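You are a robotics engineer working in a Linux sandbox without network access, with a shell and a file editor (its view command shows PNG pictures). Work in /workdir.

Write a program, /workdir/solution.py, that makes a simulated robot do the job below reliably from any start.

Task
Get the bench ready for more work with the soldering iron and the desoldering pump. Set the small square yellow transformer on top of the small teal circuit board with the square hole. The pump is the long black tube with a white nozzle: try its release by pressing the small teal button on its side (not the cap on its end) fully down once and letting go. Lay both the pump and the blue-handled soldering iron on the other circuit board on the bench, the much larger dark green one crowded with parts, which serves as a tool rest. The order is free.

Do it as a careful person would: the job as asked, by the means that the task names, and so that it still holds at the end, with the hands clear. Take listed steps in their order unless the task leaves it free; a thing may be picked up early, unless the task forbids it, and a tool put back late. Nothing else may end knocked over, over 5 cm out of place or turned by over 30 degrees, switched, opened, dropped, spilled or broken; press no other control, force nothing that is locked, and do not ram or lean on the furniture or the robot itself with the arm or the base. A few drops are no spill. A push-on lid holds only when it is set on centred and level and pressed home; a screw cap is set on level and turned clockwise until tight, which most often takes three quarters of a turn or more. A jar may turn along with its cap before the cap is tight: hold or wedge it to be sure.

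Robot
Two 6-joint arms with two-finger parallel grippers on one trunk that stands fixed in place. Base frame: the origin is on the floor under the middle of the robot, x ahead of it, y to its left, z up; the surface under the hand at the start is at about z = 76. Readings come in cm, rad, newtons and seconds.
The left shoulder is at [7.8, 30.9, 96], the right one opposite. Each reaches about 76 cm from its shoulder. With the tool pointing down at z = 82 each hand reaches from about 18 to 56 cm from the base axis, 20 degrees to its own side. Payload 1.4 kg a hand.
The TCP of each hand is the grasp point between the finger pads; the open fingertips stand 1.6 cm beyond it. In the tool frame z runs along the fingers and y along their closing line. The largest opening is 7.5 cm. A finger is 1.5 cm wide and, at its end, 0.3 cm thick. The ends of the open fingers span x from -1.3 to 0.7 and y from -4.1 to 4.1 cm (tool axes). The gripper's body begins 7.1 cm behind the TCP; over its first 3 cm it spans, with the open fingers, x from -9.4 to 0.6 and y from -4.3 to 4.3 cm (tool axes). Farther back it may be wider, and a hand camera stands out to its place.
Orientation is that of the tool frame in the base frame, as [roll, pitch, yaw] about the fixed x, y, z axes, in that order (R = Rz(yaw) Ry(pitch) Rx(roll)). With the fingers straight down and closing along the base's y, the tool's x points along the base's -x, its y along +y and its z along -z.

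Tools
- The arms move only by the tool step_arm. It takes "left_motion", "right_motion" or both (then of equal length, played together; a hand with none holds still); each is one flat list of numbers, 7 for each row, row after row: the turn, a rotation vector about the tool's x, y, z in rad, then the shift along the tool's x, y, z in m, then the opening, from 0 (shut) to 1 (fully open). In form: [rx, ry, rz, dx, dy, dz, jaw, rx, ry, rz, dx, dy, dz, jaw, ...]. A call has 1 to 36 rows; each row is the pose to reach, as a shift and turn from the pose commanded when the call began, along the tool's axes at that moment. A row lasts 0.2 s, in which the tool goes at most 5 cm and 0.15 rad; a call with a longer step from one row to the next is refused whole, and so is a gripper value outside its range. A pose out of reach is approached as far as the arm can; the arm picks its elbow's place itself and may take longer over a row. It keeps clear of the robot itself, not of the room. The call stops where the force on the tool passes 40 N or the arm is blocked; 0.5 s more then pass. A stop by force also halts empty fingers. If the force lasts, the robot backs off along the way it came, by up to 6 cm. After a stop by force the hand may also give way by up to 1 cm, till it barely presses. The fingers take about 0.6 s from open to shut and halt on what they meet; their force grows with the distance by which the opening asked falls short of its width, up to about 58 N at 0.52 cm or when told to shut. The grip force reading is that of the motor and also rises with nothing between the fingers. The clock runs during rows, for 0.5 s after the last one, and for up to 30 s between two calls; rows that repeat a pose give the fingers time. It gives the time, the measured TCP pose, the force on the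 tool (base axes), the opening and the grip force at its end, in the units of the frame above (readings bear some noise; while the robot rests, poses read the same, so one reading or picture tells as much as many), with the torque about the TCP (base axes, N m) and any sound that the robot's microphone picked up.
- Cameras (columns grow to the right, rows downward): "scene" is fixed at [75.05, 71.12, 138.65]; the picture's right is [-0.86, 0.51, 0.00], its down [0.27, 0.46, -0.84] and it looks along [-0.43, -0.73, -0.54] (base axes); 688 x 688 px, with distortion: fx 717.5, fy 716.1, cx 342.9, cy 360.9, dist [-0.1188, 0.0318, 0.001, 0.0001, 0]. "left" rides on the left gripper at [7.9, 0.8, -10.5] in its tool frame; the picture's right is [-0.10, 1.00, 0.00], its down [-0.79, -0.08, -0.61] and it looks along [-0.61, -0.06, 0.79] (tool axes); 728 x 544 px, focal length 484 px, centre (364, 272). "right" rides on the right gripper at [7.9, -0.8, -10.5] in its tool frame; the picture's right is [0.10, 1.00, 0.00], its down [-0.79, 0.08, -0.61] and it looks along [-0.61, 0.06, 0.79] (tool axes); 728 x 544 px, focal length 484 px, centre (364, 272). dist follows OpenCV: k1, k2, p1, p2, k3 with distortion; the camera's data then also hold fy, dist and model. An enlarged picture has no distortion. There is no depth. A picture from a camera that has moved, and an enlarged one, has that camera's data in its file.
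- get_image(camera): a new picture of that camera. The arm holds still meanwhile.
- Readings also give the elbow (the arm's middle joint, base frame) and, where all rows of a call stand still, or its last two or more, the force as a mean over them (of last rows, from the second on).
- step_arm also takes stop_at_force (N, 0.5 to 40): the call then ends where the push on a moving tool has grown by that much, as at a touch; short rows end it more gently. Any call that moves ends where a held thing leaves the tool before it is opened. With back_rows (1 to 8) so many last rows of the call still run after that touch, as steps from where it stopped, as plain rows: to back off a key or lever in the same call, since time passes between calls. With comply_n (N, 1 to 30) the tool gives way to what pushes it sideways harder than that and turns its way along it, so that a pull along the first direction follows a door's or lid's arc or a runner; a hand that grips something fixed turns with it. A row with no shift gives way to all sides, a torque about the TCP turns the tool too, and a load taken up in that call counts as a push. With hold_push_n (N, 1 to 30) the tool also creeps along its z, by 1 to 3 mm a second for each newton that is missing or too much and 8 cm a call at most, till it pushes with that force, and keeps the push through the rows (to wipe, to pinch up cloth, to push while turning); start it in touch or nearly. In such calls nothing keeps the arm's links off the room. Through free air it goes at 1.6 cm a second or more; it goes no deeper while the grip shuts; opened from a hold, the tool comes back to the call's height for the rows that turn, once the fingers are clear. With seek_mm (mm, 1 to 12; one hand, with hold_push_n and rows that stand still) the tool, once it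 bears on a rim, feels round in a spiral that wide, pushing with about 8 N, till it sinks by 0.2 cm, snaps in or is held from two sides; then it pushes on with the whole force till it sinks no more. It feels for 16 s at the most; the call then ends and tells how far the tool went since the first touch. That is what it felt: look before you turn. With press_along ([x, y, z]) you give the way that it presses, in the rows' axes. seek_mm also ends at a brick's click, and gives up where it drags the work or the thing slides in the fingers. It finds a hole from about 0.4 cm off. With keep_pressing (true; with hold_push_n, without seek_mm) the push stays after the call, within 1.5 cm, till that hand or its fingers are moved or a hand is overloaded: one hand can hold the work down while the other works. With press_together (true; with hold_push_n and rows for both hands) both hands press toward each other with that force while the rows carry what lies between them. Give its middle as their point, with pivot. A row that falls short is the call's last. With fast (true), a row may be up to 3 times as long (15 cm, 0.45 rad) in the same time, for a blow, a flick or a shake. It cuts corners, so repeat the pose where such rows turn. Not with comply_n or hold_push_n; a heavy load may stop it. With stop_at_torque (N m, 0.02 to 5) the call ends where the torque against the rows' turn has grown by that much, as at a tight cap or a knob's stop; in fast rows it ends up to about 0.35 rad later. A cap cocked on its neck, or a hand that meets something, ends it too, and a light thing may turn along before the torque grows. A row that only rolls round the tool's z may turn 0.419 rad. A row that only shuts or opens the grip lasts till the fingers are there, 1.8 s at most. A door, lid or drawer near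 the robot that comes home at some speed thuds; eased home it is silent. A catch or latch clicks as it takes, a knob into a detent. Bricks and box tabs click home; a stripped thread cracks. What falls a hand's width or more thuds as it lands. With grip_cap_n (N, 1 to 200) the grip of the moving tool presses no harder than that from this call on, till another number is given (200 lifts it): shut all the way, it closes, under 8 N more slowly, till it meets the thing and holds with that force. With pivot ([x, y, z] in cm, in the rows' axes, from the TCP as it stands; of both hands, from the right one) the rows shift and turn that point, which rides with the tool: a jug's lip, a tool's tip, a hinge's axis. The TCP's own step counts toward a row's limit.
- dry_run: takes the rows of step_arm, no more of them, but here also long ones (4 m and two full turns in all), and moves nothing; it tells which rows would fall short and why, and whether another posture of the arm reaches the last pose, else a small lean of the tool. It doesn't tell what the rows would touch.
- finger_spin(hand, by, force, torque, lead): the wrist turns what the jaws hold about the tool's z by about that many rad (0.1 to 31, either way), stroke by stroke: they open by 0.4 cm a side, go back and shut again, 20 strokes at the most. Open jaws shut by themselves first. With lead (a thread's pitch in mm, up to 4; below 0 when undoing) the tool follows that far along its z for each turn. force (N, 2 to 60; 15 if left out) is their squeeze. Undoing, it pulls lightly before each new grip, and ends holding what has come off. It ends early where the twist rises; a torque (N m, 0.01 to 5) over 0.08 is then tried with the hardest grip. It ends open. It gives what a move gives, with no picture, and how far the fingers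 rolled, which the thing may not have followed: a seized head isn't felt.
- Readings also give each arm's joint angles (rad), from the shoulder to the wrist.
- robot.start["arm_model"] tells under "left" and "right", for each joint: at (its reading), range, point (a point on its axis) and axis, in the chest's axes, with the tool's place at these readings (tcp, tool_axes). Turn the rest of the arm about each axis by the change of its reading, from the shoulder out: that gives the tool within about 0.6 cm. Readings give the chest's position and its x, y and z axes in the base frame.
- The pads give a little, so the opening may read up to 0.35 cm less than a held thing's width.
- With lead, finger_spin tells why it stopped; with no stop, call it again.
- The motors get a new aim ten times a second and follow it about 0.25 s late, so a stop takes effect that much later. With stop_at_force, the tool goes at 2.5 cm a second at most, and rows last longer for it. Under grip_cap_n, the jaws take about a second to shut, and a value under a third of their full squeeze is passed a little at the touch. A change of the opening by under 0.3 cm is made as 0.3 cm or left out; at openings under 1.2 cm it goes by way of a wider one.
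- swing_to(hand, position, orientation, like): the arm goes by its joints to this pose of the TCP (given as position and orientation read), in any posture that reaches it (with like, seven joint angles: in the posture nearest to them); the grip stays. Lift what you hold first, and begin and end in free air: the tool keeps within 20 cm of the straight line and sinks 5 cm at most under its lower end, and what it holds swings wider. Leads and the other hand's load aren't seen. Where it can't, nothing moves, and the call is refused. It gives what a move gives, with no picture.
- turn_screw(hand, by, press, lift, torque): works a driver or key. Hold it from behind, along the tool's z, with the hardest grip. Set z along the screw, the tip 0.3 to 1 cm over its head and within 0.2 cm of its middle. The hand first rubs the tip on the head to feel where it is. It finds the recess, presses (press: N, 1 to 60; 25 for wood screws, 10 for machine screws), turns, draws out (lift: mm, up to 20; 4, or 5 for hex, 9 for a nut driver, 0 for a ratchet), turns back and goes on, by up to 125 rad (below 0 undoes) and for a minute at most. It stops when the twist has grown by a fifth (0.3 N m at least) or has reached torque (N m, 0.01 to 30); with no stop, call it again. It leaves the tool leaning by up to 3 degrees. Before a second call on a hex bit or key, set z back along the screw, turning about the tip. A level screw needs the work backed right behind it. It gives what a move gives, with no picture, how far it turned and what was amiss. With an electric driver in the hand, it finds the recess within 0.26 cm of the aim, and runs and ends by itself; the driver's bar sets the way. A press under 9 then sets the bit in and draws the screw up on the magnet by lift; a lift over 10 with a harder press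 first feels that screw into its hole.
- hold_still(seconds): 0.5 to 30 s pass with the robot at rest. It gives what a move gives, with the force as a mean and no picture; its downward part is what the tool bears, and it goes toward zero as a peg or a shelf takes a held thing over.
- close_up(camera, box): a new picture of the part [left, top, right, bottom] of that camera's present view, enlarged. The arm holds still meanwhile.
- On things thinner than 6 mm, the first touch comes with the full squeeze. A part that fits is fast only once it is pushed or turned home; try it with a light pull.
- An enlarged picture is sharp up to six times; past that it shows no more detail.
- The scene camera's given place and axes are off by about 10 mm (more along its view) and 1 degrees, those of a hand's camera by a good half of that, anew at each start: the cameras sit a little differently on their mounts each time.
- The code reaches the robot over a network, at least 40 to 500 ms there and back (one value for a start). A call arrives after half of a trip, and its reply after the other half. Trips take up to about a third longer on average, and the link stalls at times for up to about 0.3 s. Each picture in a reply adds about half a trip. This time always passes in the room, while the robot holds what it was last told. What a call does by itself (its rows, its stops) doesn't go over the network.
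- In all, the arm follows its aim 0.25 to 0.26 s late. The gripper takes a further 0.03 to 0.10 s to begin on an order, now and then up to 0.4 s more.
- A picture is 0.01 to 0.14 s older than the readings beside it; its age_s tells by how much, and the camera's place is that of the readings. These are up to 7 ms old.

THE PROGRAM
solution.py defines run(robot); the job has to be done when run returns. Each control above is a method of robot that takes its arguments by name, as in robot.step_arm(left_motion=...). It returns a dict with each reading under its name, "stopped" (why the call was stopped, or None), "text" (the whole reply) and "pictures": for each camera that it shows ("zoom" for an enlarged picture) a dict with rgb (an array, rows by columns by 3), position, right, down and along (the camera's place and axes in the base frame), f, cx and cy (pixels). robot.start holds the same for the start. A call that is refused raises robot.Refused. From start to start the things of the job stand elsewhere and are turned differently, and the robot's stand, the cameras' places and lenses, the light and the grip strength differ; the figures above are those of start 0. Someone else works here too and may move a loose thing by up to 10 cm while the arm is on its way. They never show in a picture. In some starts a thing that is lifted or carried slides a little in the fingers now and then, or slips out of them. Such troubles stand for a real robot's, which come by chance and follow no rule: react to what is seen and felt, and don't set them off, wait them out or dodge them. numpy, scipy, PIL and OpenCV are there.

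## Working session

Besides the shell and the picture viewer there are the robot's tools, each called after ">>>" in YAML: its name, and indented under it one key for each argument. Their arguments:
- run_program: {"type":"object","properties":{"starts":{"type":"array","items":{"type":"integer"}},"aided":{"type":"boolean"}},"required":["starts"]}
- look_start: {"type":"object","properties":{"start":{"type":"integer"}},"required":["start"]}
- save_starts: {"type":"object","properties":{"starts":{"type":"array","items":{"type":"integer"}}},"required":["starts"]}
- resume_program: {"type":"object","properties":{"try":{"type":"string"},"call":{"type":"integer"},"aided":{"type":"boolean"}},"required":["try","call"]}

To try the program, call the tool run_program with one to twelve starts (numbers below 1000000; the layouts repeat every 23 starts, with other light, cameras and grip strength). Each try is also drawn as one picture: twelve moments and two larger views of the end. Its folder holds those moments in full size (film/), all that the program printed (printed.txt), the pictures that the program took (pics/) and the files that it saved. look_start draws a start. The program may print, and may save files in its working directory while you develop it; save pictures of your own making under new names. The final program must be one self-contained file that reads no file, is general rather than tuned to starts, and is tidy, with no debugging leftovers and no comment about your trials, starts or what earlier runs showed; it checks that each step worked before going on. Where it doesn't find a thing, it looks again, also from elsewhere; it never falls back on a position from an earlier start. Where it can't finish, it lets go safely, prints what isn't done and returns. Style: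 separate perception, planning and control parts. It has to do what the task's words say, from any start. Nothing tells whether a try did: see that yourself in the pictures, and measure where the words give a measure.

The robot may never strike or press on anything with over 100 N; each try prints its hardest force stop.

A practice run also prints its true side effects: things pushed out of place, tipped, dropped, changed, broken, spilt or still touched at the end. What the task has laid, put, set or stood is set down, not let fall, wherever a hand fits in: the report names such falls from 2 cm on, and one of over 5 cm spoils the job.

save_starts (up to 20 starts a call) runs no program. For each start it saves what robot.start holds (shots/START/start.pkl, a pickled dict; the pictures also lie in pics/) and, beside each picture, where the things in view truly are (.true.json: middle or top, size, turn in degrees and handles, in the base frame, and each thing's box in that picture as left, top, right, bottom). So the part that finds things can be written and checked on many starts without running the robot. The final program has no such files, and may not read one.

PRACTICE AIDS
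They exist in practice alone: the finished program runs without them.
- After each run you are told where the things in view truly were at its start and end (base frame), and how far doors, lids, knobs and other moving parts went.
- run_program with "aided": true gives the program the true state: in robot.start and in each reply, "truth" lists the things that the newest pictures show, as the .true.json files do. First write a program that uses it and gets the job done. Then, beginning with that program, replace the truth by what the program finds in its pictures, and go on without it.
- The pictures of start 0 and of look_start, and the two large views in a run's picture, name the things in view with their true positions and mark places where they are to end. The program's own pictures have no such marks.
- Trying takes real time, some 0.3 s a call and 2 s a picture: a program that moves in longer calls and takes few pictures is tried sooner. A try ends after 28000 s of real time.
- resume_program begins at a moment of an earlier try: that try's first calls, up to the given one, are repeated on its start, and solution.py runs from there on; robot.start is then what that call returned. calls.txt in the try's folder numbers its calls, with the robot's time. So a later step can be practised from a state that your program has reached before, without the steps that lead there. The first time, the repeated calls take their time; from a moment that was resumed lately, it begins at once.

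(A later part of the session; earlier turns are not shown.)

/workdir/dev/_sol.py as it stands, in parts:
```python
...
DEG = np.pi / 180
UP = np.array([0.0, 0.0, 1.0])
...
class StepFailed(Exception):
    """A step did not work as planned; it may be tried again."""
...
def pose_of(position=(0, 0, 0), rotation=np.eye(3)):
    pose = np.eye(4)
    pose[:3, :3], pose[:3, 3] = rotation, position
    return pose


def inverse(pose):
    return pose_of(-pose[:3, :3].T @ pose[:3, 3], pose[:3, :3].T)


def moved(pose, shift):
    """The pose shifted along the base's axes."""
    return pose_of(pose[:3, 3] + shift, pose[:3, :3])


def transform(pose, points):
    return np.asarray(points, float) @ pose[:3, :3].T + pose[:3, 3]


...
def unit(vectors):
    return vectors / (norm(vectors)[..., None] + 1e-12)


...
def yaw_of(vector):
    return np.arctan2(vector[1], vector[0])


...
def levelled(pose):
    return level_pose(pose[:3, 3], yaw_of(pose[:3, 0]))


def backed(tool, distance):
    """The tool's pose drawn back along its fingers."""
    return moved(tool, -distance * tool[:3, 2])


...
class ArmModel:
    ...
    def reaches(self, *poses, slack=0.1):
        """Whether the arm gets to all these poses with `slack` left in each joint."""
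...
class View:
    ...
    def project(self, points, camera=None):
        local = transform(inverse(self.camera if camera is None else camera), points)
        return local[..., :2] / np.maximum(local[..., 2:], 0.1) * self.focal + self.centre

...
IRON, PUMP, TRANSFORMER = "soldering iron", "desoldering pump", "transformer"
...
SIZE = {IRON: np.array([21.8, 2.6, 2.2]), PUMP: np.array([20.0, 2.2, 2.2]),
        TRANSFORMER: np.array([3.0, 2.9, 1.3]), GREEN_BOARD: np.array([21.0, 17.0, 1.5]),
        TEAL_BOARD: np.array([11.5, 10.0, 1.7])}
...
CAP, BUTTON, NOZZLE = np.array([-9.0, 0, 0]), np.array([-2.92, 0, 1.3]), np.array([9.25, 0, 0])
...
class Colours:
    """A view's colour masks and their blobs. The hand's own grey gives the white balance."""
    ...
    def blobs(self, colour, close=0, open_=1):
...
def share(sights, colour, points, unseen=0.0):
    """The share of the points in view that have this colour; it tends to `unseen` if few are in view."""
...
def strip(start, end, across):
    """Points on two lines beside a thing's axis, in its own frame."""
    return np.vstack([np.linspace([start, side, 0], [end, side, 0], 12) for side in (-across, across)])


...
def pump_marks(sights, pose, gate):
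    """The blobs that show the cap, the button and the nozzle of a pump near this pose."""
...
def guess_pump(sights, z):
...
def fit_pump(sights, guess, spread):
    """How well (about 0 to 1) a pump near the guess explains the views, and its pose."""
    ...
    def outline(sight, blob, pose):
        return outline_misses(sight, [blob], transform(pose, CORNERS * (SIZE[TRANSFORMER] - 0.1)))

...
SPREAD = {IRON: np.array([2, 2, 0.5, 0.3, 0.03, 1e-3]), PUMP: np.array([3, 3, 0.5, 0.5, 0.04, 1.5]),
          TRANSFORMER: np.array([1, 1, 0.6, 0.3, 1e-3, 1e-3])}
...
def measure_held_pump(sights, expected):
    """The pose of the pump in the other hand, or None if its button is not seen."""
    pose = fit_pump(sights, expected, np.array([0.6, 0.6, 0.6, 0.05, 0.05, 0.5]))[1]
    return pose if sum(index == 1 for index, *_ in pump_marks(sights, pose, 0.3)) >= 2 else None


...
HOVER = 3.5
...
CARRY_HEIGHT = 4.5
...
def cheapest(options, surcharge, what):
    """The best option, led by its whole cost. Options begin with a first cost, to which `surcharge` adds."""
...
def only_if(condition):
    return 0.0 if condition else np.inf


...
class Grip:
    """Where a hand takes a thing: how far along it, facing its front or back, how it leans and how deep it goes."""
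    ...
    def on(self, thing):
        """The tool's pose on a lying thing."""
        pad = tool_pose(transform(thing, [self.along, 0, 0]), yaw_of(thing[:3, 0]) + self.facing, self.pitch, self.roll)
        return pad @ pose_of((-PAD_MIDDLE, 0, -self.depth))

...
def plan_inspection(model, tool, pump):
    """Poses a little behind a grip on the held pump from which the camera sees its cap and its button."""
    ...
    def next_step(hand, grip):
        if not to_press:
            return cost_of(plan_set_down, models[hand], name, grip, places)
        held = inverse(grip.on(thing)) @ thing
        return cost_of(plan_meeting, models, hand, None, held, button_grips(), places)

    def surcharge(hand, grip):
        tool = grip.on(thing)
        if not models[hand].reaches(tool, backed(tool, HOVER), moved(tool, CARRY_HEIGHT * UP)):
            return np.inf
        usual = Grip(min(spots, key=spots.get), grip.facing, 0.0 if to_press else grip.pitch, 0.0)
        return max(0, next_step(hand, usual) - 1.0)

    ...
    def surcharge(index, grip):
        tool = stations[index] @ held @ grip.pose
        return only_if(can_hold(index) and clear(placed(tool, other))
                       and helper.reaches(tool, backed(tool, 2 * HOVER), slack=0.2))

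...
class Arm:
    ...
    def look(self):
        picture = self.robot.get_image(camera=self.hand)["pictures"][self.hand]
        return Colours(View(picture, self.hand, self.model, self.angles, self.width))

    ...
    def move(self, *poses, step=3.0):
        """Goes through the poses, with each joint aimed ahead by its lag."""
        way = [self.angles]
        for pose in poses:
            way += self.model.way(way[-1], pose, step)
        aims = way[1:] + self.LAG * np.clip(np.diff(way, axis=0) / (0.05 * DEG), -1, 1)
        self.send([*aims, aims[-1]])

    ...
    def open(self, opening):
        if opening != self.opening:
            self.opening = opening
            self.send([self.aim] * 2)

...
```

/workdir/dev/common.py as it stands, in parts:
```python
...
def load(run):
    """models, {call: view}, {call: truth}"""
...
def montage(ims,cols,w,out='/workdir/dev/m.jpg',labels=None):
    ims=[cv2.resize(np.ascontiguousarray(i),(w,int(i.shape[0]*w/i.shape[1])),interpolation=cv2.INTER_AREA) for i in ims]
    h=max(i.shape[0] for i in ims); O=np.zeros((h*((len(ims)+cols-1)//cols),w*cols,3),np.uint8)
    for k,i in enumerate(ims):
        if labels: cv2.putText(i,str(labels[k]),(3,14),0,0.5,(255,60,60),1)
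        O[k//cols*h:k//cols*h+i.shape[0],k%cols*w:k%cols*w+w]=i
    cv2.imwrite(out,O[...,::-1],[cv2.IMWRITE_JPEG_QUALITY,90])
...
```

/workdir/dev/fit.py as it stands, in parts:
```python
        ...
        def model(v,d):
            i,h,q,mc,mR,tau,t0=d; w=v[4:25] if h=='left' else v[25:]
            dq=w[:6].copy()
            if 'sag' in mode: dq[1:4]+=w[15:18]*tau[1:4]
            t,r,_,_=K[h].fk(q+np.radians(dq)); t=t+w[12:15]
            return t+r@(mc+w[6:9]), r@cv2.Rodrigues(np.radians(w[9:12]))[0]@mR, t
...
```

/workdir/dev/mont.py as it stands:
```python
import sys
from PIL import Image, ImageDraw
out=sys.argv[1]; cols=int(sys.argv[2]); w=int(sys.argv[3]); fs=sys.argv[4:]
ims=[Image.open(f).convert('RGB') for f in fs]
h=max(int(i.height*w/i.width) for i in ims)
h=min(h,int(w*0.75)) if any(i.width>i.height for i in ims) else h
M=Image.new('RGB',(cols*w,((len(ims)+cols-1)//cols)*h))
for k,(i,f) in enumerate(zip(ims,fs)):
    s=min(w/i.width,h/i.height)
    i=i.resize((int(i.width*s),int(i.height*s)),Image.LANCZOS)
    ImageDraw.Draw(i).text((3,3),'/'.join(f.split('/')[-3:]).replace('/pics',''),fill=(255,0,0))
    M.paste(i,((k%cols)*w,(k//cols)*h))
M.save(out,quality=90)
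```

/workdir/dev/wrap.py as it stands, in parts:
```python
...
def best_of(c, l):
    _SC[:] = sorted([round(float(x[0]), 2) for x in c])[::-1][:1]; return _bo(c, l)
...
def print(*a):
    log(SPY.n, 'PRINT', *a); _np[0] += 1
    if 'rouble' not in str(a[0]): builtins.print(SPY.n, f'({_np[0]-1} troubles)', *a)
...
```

```bash
cd /workdir && grep -v '^   \[' runs/009_start2/log.txt | grep -v 'note green\|note teal\|settle\|plan_set' | cut -c1-150 | tail -n 32; echo; grep 'miss' runs/009_start3/log.txt | sed -n '1,12p;26,40p' | cut -c1-120
```

```text
407 is_in_place transformer False  [0.83] ('true', [37.1, 10.3, 76.6], 170.0) 0.0s
407 plan_grasp transformer [right G(0.0,180,10,0)]    0.2s
411 track_thing transformer (37.38,10.36,76.75|y171 e0 r-0)  [0.72] ('true', [37.1, 10.3, 76.6], 170.0) 0.0s
414 track_thing transformer (37.48,10.31,76.75|y171 e0 r-0)  [0.62] ('true', [37.1, 10.3, 76.6], 170.0) 0.0s
421 agrees_with  True  [0.62]  0.0s
429 lower  True (25.84,10.54,79.82|y-109 e-10 r180) [0.62]  0.1s
446 note transformer True (25.97,11.26,78.43|y72 e-0 r0) [0.71] ('true', [26.0, 11.1, 78.3], -108.0) 0.2s
446 is_in_place transformer True  [0.71] ('true', [26.0, 11.1, 78.3], -108.0) 0.0s
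460 note soldering iron True (47.29,-15.49,78.07|y-94 e3 r-0) [0.85] ('true', [47.1, -15.6, 78.3], -95.0) 2.1s
460 is_in_place soldering iron True  [0.85] ('true', [47.1, -15.6, 78.3], -95.0) 0.0s
473 note desoldering pump True (39.78,1.71,77.16|y-176 e-3 r112) [0.68] ('true', [39.8, 1.6, 77.1], -177.0) 0.4s
473 is_in_place desoldering pump False  [0.68] ('true', [39.8, 1.6, 77.1], -177.0) 0.0s
473 plan_grasp desoldering pump [right G(1.0,180,0,0)]    0.5s
477 track_thing desoldering pump (39.73,1.69,77.16|y-176 e-3 r112)  [0.54] ('true', [39.8, 1.6, 77.1], -177.0) 0.0s
483 track_thing desoldering pump None  [0.0] ('true', [39.8, 1.6, 77.1], -177.0) 0.0s
488 agrees_with  True  [0.0]  0.0s
495 lower  True (41.57,-16.94,78.98|y-94 e1 r179) [0.0]  0.0s
512 note desoldering pump False (41.71,-15.21,77.40|y-94 e-0 r0) [-0.09] ('true', [41.3, -15.5, 78.0], -96.0) 0.4s
512 note desoldering pump False (41.71,-15.21,77.40|y-94 e-0 r0) [-0.09] ('true', [41.3, -15.5, 78.0], -96.0) 0.4s
549 note desoldering pump True (41.40,-15.48,78.03|y-96 e-4 r109) [0.8] ('true', [41.3, -15.5, 78.0], -96.0) 1.0s
555 note desoldering pump True (41.46,-15.48,77.49|y-96 e-3 r78) [0.77] ('true', [41.3, -15.5, 78.0], -96.0) 0.4s
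555 is_in_place desoldering pump True  [0.77] ('true', [41.3, -15.5, 78.0], -96.0) 0.0s
568 note transformer True (25.96,11.24,78.46|y72 e-0 r0) [0.71] ('true', [26.0, 11.1, 78.3], -108.0) 0.2s
568 is_in_place transformer True  [0.71] ('true', [26.0, 11.1, 78.3], -108.0) 0.0s
581 note soldering iron True (47.26,-15.47,78.07|y-94 e3 r0) [0.85] ('true', [47.1, -15.6, 78.3], -95.0) 2.0s
581 is_in_place soldering iron True  [0.85] ('true', [47.1, -15.6, 78.3], -95.0) 0.0s
593 note desoldering pump True (41.43,-15.37,77.19|y-96 e0 r65) [0.59] ('true', [41.3, -15.5, 78.0], -96.0) 0.8s
593 is_in_place desoldering pump True  [0.59] ('true', [41.3, -15.5, 78.0], -96.0) 0.0s
606 note transformer True (25.95,11.27,78.46|y72 e-0 r0) [0.69] ('true', [26.0, 11.1, 78.3], -108.0) 0.3s
606 is_in_place transformer True  [0.69] ('true', [26.0, 11.1, 78.3], -108.0) 0.0s
607 PRINT The job is done.
cpu 117.412903315

   [ miss [-0.02 -0.44 -0.13] lead [ 0.46  0.26  0.05 -0.09 -0.15  0.23]
   [ miss [-0.24  0.12 -0.23] lead [ 0.25  0.47 -0.91  0.26  0.49  0.24]
   [ miss [ 0.17 -0.16 -0.08] lead [ 0.21  0.36 -0.23  0.16  0.51  0.02]
   [ miss [-0.01  0.05 -0.01] lead [-0.12  0.64  0.19 -0.17 -0.23 -0.24]
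   [ miss [-0.14  0.02 -0.14] lead [ 0.16 -0.79  0.36  0.07  0.48 -0.08]
   [ miss [ 0.05 -0.01 -0.15] lead [-0.29 -0.91  0.65 -0.43 -0.54  0.52]
   [ miss [-0.07 -0.02  0.02] lead [ 0.16  0.85 -0.8   0.6   0.46  0.48]
   [ miss [-0.04 -0.07 -0.06] lead [-0.4  -0.56  0.27 -0.21 -0.5   0.27]
   [ miss [-0.01 -0.01 -0.05] lead [ 0.15  0.23  0.6   0.08  0.36 -0.07]
   [ miss [-0.06 -0.14  0.09] lead [-0.51 -0.42  0.45  0.01 -0.27 -0.31]
   [ miss [-0.06  0.29 -0.04] lead [-0.15  0.21 -0.07  0.25 -0.04  0.17]
   [ miss [ 0.23  0.04 -0.13] lead [ 0.4   0.31 -0.27  0.13  0.51 -0.15]
   [ miss [-0.19 -0.05 -0.45] lead [ 0.15 -0.44 -0.78  0.39  0.23  0.24]
   [ miss [-0.01  0.08  0.29] lead [-0.29  0.9  -0.44 -0.35 -0.3  -0.14]
   [ miss [-0.1  -0.17  0.03] lead [-0.06  0.86 -0.85  0.23 -0.2  -0.36]
   [ miss [-0.43 -0.17 -1.11] lead [ 0.11 -1.37 -0.93  0.32  0.4   0.25]
   [ miss [-0.    0.09 -0.24] lead [-0.27 -1.01  0.38  0.58 -0.24 -0.6 ]
   [ miss [-0.1  -0.06 -0.16] lead [-0.02  0.19  0.65 -0.77  0.25 -0.43]
   [ miss [-0.33  0.09 -0.32] lead [-0.11  0.36 -0.18 -0.02 -0.   -0.06]
   [ miss [-0.08 -0.08 -0.13] lead [-0.05  0.37 -0.4  -0.3   0.12 -0.32]
   [ miss [0.11 0.03 0.17] lead [ 0.11  0.84  0.32 -0.13  0.21 -0.17]
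   [ miss [ 0.2  -0.12  0.45] lead [-0.05  1.2   0.53 -0.59 -0.38 -0.32]
   [ miss [0.31 0.03 0.65] lead [ 0.22  1.47  0.65 -0.75  0.12 -0.06]
   [ miss [ 0.41 -0.    0.9 ] lead [ 0.    1.85  0.72 -0.91  0.38 -0.49]
   [ miss [-0.08 -0.14 -0.18] lead [ 0.05 -0.72  0.06  0.72 -0.18  0.04]
   [ miss [ 0.08 -0.06 -0.14] lead [-0.22 -0.89  0.48  0.52 -0.56 -0.31]
   [ miss [ 0.   -0.08  0.03] lead [-0.07  0.4  -0.11 -0.06 -0.37  0.15]
```

```bash
cd /workdir && awk '/^ *\[52\]/,/^ *\[80\]/' runs/009_start2/log.txt | cut -c1-150 | grep -v 'true'; python dev/mont.py dev/m.jpg 3 420 runs/009_start2/v{288,290,292,300,308,310,312,059,067}.jpg
```

```text
   [52] picture left
52 plan_grasp soldering iron [right G(0.3,180,30,0)]    0.7s
   [53] t112 l rows17 jaw7.5  [25.92 33.86 96.09] F [2.8 0.8 0.5] w 7.49 0.1   
   [ miss [-0.12 -0.03  0.13] lead [-0.34 -0.29  0.43 -0.06  0.26 -0.43]
   [54] t117 r rows18 jaw7.5  [53.81 -0.19 86.67] F [1.4 2.  1.4] w 7.49 0.1   
   [ miss [-0.15  0.13  0.09] lead [ 0.03  0.88 -0.81  0.44  0.31 -0.07]
   [55] t118 r rows5 jaw7.5  [54.68 -0.21 83.58] F [-7.5 -4.6 -0.4] w 7.49 0.1   
   [ miss [-0.05  0.02 -0.03] lead [-0.22  1.08 -1.4   0.61 -0.22 -0.31]
   [56] picture right
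   [57] t120 r rows2 jaw3.8  [54.67 -0.2  83.61] F [-4.9 -3.2  0.2] w 3.8 0.0   
   [58] t122 r rows11 jaw3.8  [56.   -0.03 78.23] F [-0.2  0.5  0.1] w 3.8 0.1   
   [ miss [-0.1  0.1  0.2] lead [-0.36  0.54  0.18 -0.45 -0.43 -0.49]
58 settle  0.25  [0.75]  0.0s
   [59] picture right
   [60] t124 r rows2 jaw2.5  [56.01 -0.08 78.22] F [-6.8 -4.   0.7] w 2.6 0.0   
   [61] t125 r rows2 jaw2.5  [56.22 -0.05 78.06] F [ 1.3  0.6 -0.5] w 2.6 0.1   
   [62] t126 r rows2 jaw2.5  [55.86 -0.07 77.91] F [-4.5 -3.2  0.2] w 2.6 0.0   
   [63] t127 r rows2 jaw2.5  [55.96 -0.17 77.97] F [-4.8 -2.7 -0.5] w 2.6 0.0   
63 settle  0.06  [0.0]  0.0s
   [64] t129 r rows6 jaw0.0 {'grip_cap_n': 35} [55.98 -0.14 78.02] F [-0.2 -0.5 -0.5] w 1.77 33.3   
   [65] t131 r rows7 jaw0.0  [55.52 -0.45 81.45] F [ 0.5  1.1 -2.4] w 1.77 33.1   
   [ miss [-0.47 -0.26 -0.91] lead [-0.12 -0.71 -1.78  0.57 -0.13  0.01]
65 plan_set_down soldering iron [-0.45 (47.00,-16.91,78.17|y-94 e-30 r180)]    0.2s
   [66] t134 r rows13 jaw0.0  [ 46.8  -17.52  81.81] F [ 0.3  0.8 -2.8] w 1.77 33.5   
   [ miss [-0.23 -0.34 -0.48] lead [ 0.08 -0.97 -0.76  0.26 -0.55  0.06]
   [67] picture right
67 agrees_with  True  [0.0]  0.0s
   [68] t136 r rows4 jaw0.0  [ 46.83 -17.29  79.86] F [-0.8 -0.5  1.5] w 1.77 33.1   
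   [ miss [-0.15 -0.18 -0.12] lead [ 0.35  0.48  0.26 -0.56 -0.55  0.3 ]
   [69] t137 r rows2 jaw0.0  [ 46.66 -17.51  79.4 ] F [-0.5  0.2  1.6] w 1.77 33.2   
   [ miss [-0.22 -0.18 -0.17] lead [ 0.17  0.59 -0.1  -0.27 -0.    0.11]
   [70] t138 r rows2 jaw0.0  [ 46.8  -17.32  79.25] F [-4.2 -1.1  0.7] w 1.77 33.7   
   [ miss [-0.03 -0.03  0.12] lead [ 0.22  0.64 -0.18 -0.68 -0.12  0.03]
   [71] t139 r rows2 jaw0.0  [ 47.04 -17.23  79.22] F [-0.8 -0.7  3.8] w 1.77 33.0   
   [ miss [0.15 0.06 0.47] lead [ 0.12  0.98  0.75 -0.81  0.02 -0.21]
   [72] t140 r rows2 jaw0.0  [ 47.02 -17.15  79.22] F [ 2.2 -0.2  6.2] w 1.77 33.3   
   [ miss [0.22 0.14 0.95] lead [ 0.22  1.54  0.99 -1.29  0.66 -0.08]
   [73] t141 r rows1 jaw0.0  [ 47.01 -17.13  79.26] F [-6.9 -1.4 -0.7] w 1.77 33.1   
73 lower  True (47.05,-16.92,79.43|y-95 e-30 r180) [0.0]  0.0s
   [74] t143 r rows2 jaw2.7  [ 47.01 -17.2   79.26] F [ 0.4 -0.1 -0.4] w 2.68 0.1   
   [75] t144 r rows4 jaw2.7  [ 46.94 -17.76  80.23] F [ 0.7  0.5 -1.8] w 2.68 0.1   
   [ miss [-0.07 -0.05 -0.14] lead [-0.22 -0.82 -0.19  0.04 -0.44 -0.42]
   [76] t145 r rows2 jaw4.3  [ 47.   -17.74  80.32] F [ 2.1  0.6 -1.1] w 4.26 0.1   
   [77] t147 r rows5 jaw4.3  [ 46.91 -19.53  83.01] F [ 0.3  0.3 -2.2] w 4.26 0.1   
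   [ miss [-0.   -0.15 -0.21] lead [-0.04 -0.96 -0.18  0.15 -0.42 -0.25]
   [78] t152 r rows24 jaw4.3  [ 39.2  -12.95  91.18] F [-2.  -1.2 -2.7] w 4.26 0.1   
   [ miss [ 0.01 -0.04  0.08] lead [-0.09 -0.51 -0.28  0.14 -0.24  0.26]
   [79] t154 r rows2 jaw7.5  [ 39.21 -12.91  91.18] F [ 1.6  0.2 -1.4] w 7.46 0.0   
   [80] picture right
```

View /workdir/dev/m.jpg

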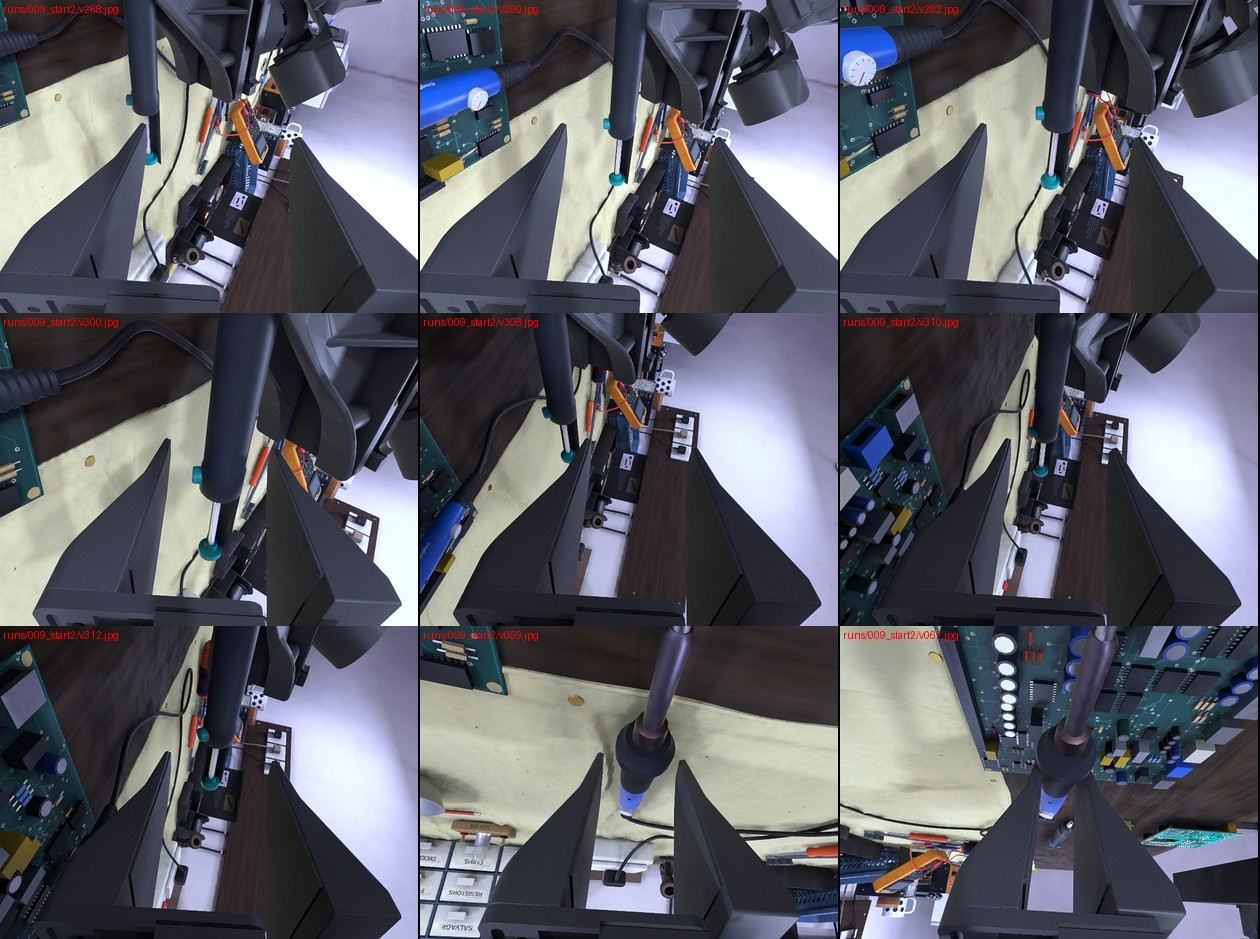

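```bash
cd /workdir && cat > dev/e6.py <<'EOF'
from common import *
def tp(T):
    t=T['desoldering pump']; c=np.array(t['centre']); x=unit(c-np.array(T['pump plunger']['centre'])); z=-np.array(T['pump release button']['axis']); y=unit(np.cross(z,x))
    return pose_of(c,np.c_[x,y,np.cross(x,y)])
if __name__=='__main__':
  M,V,T=load(sys.argv[1]); ims=[]
  for n in map(int,sys.argv[2:]):
    s=Colours(V[n]); im=V[n].rgb.copy(); p=tp(T[n])
    print(n,'hand',np.median(V[n].rgb[cv2.dilate(V[n].free, np.ones((51, 51), np.uint8)) == 0],axis=0),'dark',share([s],'dark',transform(levelled(p),strip(-1.5,7,0.4))).round(2),end=' ')
    for spot in (CAP,BUTTON,NOZZLE):
        u,v=V[n].project(transform(p,spot)).astype(int)
        w=cv2.GaussianBlur(V[n].rgb,(0,0),2)[max(v-12,0):v+12,max(u-12,0):u+12].reshape(-1,3).astype(int)
        if len(w) and v>0: print(w[(w[:,1]-(w[:,0] if spot is not NOZZLE else 0)).argmax()],end=' ')
    print([m[0] for m in pump_marks([s],p,0.8)])
    for k,c in (('teal',(255,0,0)),('white',(255,0,255))):
        for b in s.blobs(k): cv2.polylines(im,[b.outline.astype(np.int32)],True,c,1)
    ims.append(im)
  montage(ims[:6],3,500)
EOF
cd dev && OMP_NUM_THREADS=1 python e6.py 009_start2 508 510 512 589 591 593 288 290 292 308 310 312
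```

```text
508 hand [46. 47. 58.] dark 0.95 [ 17 126 153] [ 46 164 198] [232 246 252] [1, 2]
510 hand [71. 75. 89.] dark 0.96 [ 53  90 112] [ 54 178 214] [237 252 254] [1, 2]
512 hand [58. 56. 70.] dark 0.96 [ 56  87 107] [ 30 151 183] [1]
589 hand [45. 46. 56.] dark 0.95 [ 17 121 148] [ 51 166 200] [226 241 251] [1]
591 hand [75. 78. 93.] dark 0.96 [ 55  96 119] [ 53 181 219] [249 254 254] [1, 2]
593 hand [72. 70. 86.] dark 0.96 [ 71 107 130] [ 40 181 220] [1]
288 hand [62. 65. 80.] dark 0.94 [ 17 137 166] [ 37  98 120] [1]
290 hand [63. 66. 82.] dark 0.95 [ 22 162 193] [ 42 166 201] [0, 1]
292 hand [56. 59. 75.] dark 0.93 [ 19 154 185] [ 32 145 176] [0, 1]
308 hand [35. 36. 45.] dark 0.94 [ 17  92 114] [15 59 74] []
310 hand [35. 35. 44.] dark 0.95 [ 15  91 114] [18 58 72] [0]
312 hand [32. 32. 40.] dark 0.93 [ 21  86 105] [ 22  89 111] [0, 1]
```

View /workdir/dev/m.jpg

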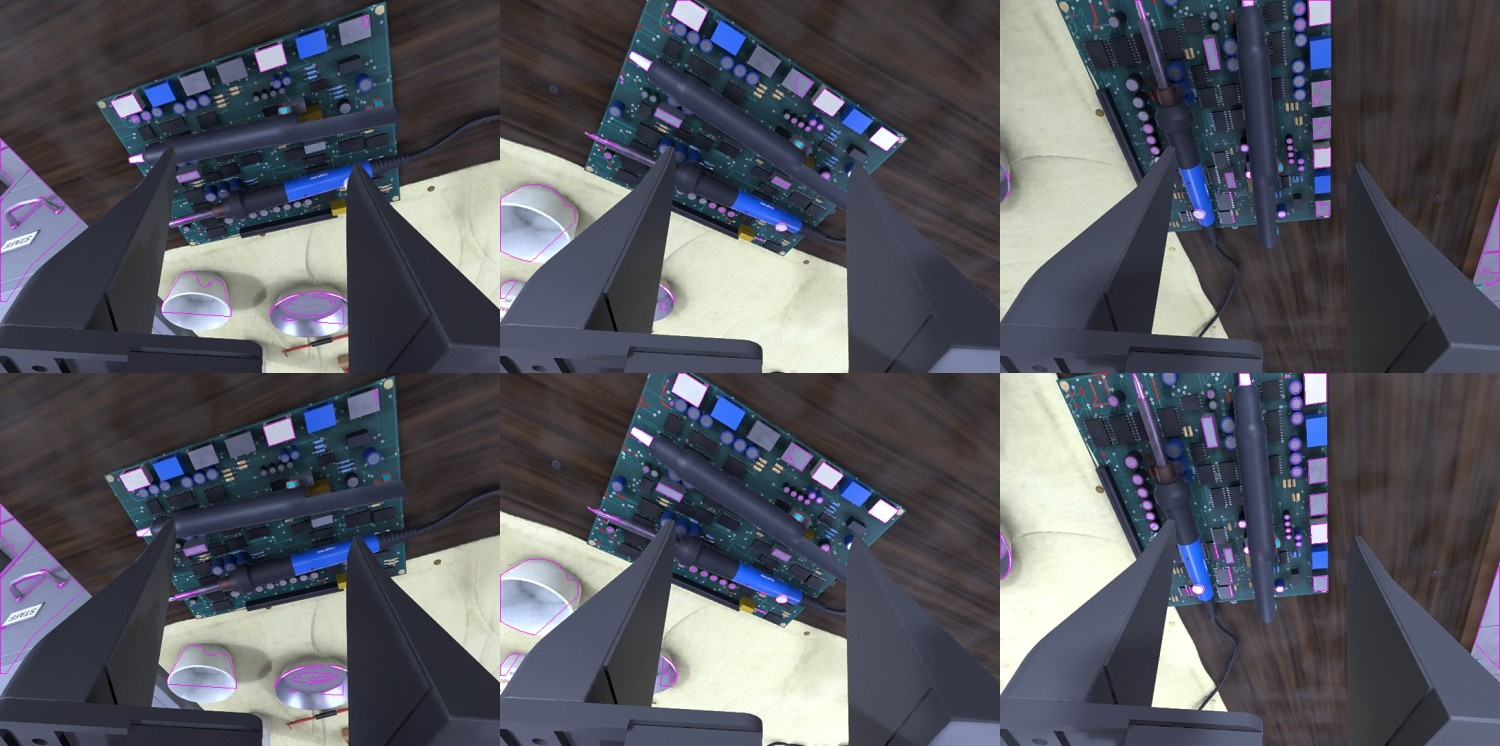

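```bash
cd /workdir && cat > dev/ed.py <<'EOF'
class F:
    def __init__(s,p): s.p='/workdir/src/'+[f for f in __import__('os').listdir('/workdir/src') if f.startswith(p)][0]; s.s=open(s.p).read()
    def __enter__(s): return s
    def __exit__(s,t,*a):
        if t is None: open(s.p,'w').write(s.s)
    def r(s,a,b):
        assert a in s.s, a
        s.s=s.s.replace(a,b)
    def cut(s,a,b,new):
        i=s.s.index(a); j=s.s.index(b,i) if b else len(s.s)
        s.s=s.s[:i]+new+s.s[j:]
EOF
cd dev && python - <<'EOF'
from ed import F
with F('10') as f:
    f.r("import itertools\n","import heapq\nimport itertools\n")
with F('30') as f:
    f.r("    def __init__(self, view):\n        self.view, self.found","    def __init__(self, view, teal_depth=50):\n        self.view, self.found")
    f.r('''"teal": (green - red > 50) & (green > 1.7 * red) & (blue < 1.2 * green) & (blue > 0.93 * green),''','''"teal": (green > np.maximum(1.7 * red, red + teal_depth)) & (blue < 1.2 * green) & (blue > 0.93 * green),''')
    f.cut("def measure_held_pump","def cord_share",'''def measure_held_pump(views, expected):
    """The pose of the pump in the other hand, or None unless two views show its button."""
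    fits = []
    for teal_depth in (35, 50, 22):
        sights = [Colours(view, teal_depth) for view in views]
        pose = fit_pump(sights, expected, np.array([0.6, 0.6, 0.6, 0.05, 0.05, 0.5]))[1]
        marks = [mark[0] for mark in pump_marks(sights, pose, 0.3)]
        fits.append((marks.count(1) + 0.15 * marks.count(0), pose))
    return best_of(fits, 2)


''')
    f.r('''    pose = best_of([fit(sights, pose, SPREAD[name]) for pose in guesses], least)''','''    guesses += [places[name]] if name in places else []
    pose = best_of([fit(sights, pose, SPREAD[name]) for pose in guesses], least)''')
with F('40') as f:
    f.cut("def cheapest","def only_if",'''def cheapest(what, options, *surcharges):
    """The best option, led by its whole cost. Options begin with a first cost, to which the surcharges add."""
    queue = sorted((option[0], index, 0) for index, option in enumerate(options))
    while queue and queue[0][0] < np.inf:
        cost, index, paid = heapq.heappop(queue)
        if paid == len(surcharges):
            return (cost, *options[index][1:])
        heapq.heappush(queue, (cost + surcharges[paid](*options[index][1:]), index, paid + 1))
    raise StepFailed(f"there is no way to {what}")


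''')
    f.cut("    def surcharge(hand, grip):","def resting_places",'''    def reach(hand, grip):
        tool = grip.on(thing)
        return only_if(models[hand].reaches(tool, backed(tool, HOVER), moved(tool, CARRY_HEIGHT * UP)))

    def outlook(hand, grip):
        plain = Grip(min(spots, key=spots.get), grip.facing, 0.0 if to_press else grip.pitch, 0.0)
        return np.clip(next_step(hand, plain) - 1.0, 0, 20)

    def proof(hand, grip):
        return max(0, next_step(hand, grip) - outlook(hand, grip) - 1.5)

    return cheapest(f"grasp the {name}", options, outlook, reach, proof)[1:]


''')
    f.r('''cheapest(options, lambda tool: only_if(model.reaches(tool, moved(tool, 5 * UP))), f"set the {name} down")''','''cheapest(f"set the {name} down", options, lambda tool: only_if(model.reaches(tool, moved(tool, 5 * UP))))''')
    f.r('cheapest(options, surcharge, "bring both hands to the pump")','cheapest("bring both hands to the pump", options, surcharge)')
    f.r("if tool[2, 2] < 0 and helper","if tool[2, 2] < 0.15 and helper")
    f.cut("def plan_inspection","def plan_grasp",'''def plan_inspection(model, tool, pump, attempt):
    """Poses a little behind a grip on the held pump from which the camera sees its cap and its button."""
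    ahead = np.sign(pump[:3, 0] @ tool[:3, 0]) * -pump[:3, 0]
    level = moved(tool, (transform(pump, BUTTON) - tool[:3, 3]) @ ahead * ahead + attempt * pump[:3, 2])
    poses = [moved(backed(level, back + attempt), shift * ahead + rise * UP)
             for back, shift, rise in ((8, -3, 5), (8, -4, 1), (5, -1, 0))]
    return [pose for pose in poses if model.reaches(pose)]


''')
with F('60') as f:
    f.r("distance = 22 + SIZE[name][:2].sum() / 6 + attempt","distance = 22 + SIZE[name][0] / 3 + attempt")
    f.cut("            sights = []\n            for pose in plan_inspection","            held = inverse(holder.pose) @ pump",'''            views = []
            for pose in plan_inspection(helper.model, expected @ grip.pose, expected, attempt):
                helper.move(pose, step=2.0)
                views.append(helper.look().view)
            pump = measure_held_pump(views, expected)
            if pump is None:
                continue
''')
    f.r('''raise StepFailed("the hands are in each other's way")''','''raise StepFailed("the second hand finds no way to the pump")''')
    f.r("        helper.look()\n","")
EOF
cat > e7.py <<'EOF'
from common import *
M,V,T=load('009_start2')
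def f(p): return None if p is None else (p[:3,3].round(2),round(yaw_of(p[:3,0])/DEG),round(np.arcsin(p[2,0])/DEG),round(np.arctan2(p[2,1],p[2,2])/DEG))
for ns in ((508,510,512),(589,591,593),(551,553,555)):
    S=[Colours(V[n]) for n in ns]
    for z in (77.2,78.5):
        for g in guess_pump(S,z):
            sc,p=fit_pump(S,g,SPREAD[PUMP]); print(ns,z,f(g),round(sc,2),f(p),[m[0] for m in pump_marks(S,g,1.9)],[m[0] for m in pump_marks(S,p,0.4)])
EOF
OMP_NUM_THREADS=1 python e7.py
```

```text
(508, 510, 512) 77.2 (array([ 40.51, -15.31,  77.2 ]), -90, 0, 0) -0.21 (array([ 39.61, -15.37,  77.3 ]), -85, 1, -67) [1, 2, 1, 2, 1] [1, 2, 1, 2, 1]
(508, 510, 512) 78.5 (array([ 39.92, -15.86,  78.5 ]), -90, 0, 0) -0.09 (array([ 39.53, -15.37,  77.67]), -85, -1, -88) [1, 2, 1, 2, 1] [1, 2, 1, 2, 1]
(508, 510, 512) 78.5 (array([ 41.34, -14.74,  78.5 ]), -59, 0, 0) -0.17 (array([ 42.36, -14.69,  79.01]), -67, 3, 144) [1, 2, 1, 1] [1, 2, 1, 1]
(508, 510, 512) 78.5 (array([ 39.85, -15.16,  78.5 ]), -90, 0, 0) -0.09 (array([ 39.53, -15.37,  77.67]), -85, -1, -88) [1, 2, 1, 2, 1] [1, 2, 1, 2, 1]
(589, 591, 593) 77.2 (array([ 40.49, -15.33,  77.2 ]), -90, 0, 0) 0.59 (array([ 41.43, -15.37,  77.2 ]), -96, 0, 65) [1, 1, 2, 1] [1, 1, 2, 1]
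(589, 591, 593) 77.2 (array([ 43.91, -22.98,  77.2 ]), 131, 0, 0) -0.09 (array([ 43.04, -21.96,  77.22]), 131, 0, 0) [2, 1, 2] [2, 2]
(589, 591, 593) 77.2 (array([ 47.96, -21.09,  77.2 ]), 161, 0, 0) -0.34 (array([ 47.04, -20.79,  77.2 ]), 161, 0, 0) [1, 2] [2]
(589, 591, 593) 77.2 (array([ 47.82, -21.88,  77.2 ]), 177, 0, 0) 0.0 (array([ 47.82, -21.88,  77.2 ]), 177, 0, 0) [1, 2] [1]
(589, 591, 593) 77.2 (array([ 48.08, -22.48,  77.2 ]), 122, 0, 0) -0.22 (array([ 47.78, -22.51,  77.49]), 122, 1, -4) [1, 1, 2] [1, 2]
(589, 591, 593) 77.2 (array([ 42.82, -14.37,  77.2 ]), -37, 0, 0) -0.05 (array([ 42.86, -13.85,  76.14]), -33, -6, -1) [1, 1, 1, 2] [1, 1, 1, 2]
(589, 591, 593) 77.2 (array([ 47.82, -22.29,  77.2 ]), -175, 0, 0) -0.18 (array([ 46.91, -22.37,  77.2 ]), -175, 0, 0) [1, 2] [2]
(589, 591, 593) 77.2 (array([ 47.15, -23.4 ,  77.2 ]), 148, 0, 0) -0.16 (array([ 46.34, -23.25,  77.2 ]), 151, 0, 0) [1, 1, 2] [2]
(589, 591, 593) 77.2 (array([ 46.96, -23.76,  77.2 ]), 156, 0, 0) -0.21 (array([ 46.58, -23.81,  77.52]), 155, 0, -1) [1, 1, 2] [1, 2]
(589, 591, 593) 77.2 (array([ 46.83, -24.12,  77.2 ]), 163, 0, 0) -0.4 (array([ 46.65, -24.1 ,  77.1 ]), 163, 0, -3) [1, 1, 2] [1, 2]
(589, 591, 593) 77.2 (array([ 45.08, -22.36,  77.2 ]), 104, 0, 0) -0.19 (array([ 45.18, -22.5 ,  76.64]), 102, -5, 0) [1, 2] [1, 2]
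(589, 591, 593) 77.2 (array([ 47.33, -23.19,  77.2 ]), 116, 0, 0) -0.27 (array([ 46.93, -23.21,  77.84]), 116, 2, -4) [1, 2] [1, 2]
(589, 591, 593) 78.5 (array([ 39.9 , -15.88,  78.5 ]), -90, 0, 0) -0.13 (array([ 39.53, -15.34,  77.84]), -85, -1, -99) [1, 1, 2, 1] [1, 1, 2, 1]
(589, 591, 593) 78.5 (array([ 40.44, -16.44,  78.5 ]), -89, 0, 0) 0.58 (array([ 41.47, -15.37,  77.84]), -97, -1, 99) [1, 1, 2, 1] [1, 1, 2, 1]
(589, 591, 593) 78.5 (array([ 41.77, -16.11,  78.5 ]), -62, 0, 0) -0.1 (array([ 42.2 , -14.78,  79.18]), -68, 5, 148) [1, 2, 1, 2, 1, 2] [1, 2, 1, 1]
(589, 591, 593) 78.5 (array([ 39.8 , -15.14,  78.5 ]), -90, 0, 0) -0.13 (array([ 39.53, -15.34,  77.85]), -85, -1, -99) [1, 1, 2, 1] [1, 1, 2, 1]
(589, 591, 593) 78.5 (array([ 46.52, -23.57,  78.5 ]), 148, 0, 0) -0.06 (array([ 46.31, -23.58,  78.5 ]), 147, 0, -2) [1, 2] [1, 2]
(589, 591, 593) 78.5 (array([ 48.02, -22.38,  78.5 ]), 110, 0, 0) -0.0 (array([ 47.31, -22.49,  79.95]), 111, 3, -12) [1, 2] [1, 2]
(589, 591, 593) 78.5 (array([ 46.33, -23.93,  78.5 ]), 156, 0, 0) -0.06 (array([ 47.02, -22.91,  78.21]), 163, 0, -82) [1, 2] [1, 2]
(551, 553, 555) 77.2 (array([ 41.66, -14.9 ,  77.2 ]), -97, 0, 0) 0.77 (array([ 41.46, -15.48,  77.49]), -96, -3, 78) [0, 1, 2, 1, 2, 1] [0, 1, 2, 1, 2, 1]
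(551, 553, 555) 77.2 (array([ 40.53, -15.53,  77.2 ]), -90, 0, 0) 0.62 (array([ 41.27, -15.48,  77.06]), -94, 0, 50) [1, 2, 1, 2, 1] [1, 2, 1, 2, 1]
(551, 553, 555) 77.2 (array([ 43.07, -13.9 ,  77.2 ]), -28, 0, 0) -0.07 (array([ 42.71, -13.37,  75.75]), -23, -17, 0) [1, 1, 1, 2] [1, 1, 1, 2]
(551, 553, 555) 77.2 (array([ 42.94, -14.12,  77.2 ]), -33, 0, 0) -0.07 (array([ 42.71, -13.37,  75.75]), -23, -17, 0) [1, 1, 1, 2] [1, 1, 1, 2]
(551, 553, 555) 78.5 (array([ 40.89, -15.39,  78.5 ]), -97, 0, 0) 0.76 (array([ 41.46, -15.48,  77.51]), -96, -3, 78) [0, 1, 2, 1, 2, 1] [0, 1, 2, 1, 2, 1]
(551, 553, 555) 78.5 (array([ 40.68, -16.34,  78.5 ]), -90, 0, 0) 0.76 (array([ 41.46, -15.48,  77.51]), -96, -3, 78) [1, 2, 1, 2, 1] [0, 1, 2, 1, 2, 1]
(551, 553, 555) 78.5 (array([ 39.78, -15.47,  78.5 ]), -90, 0, 0) -0.06 (array([ 39.6 , -15.49,  77.32]), -84, -1, -68) [1, 2, 1, 2, 1] [1, 2, 1, 2, 1]
```

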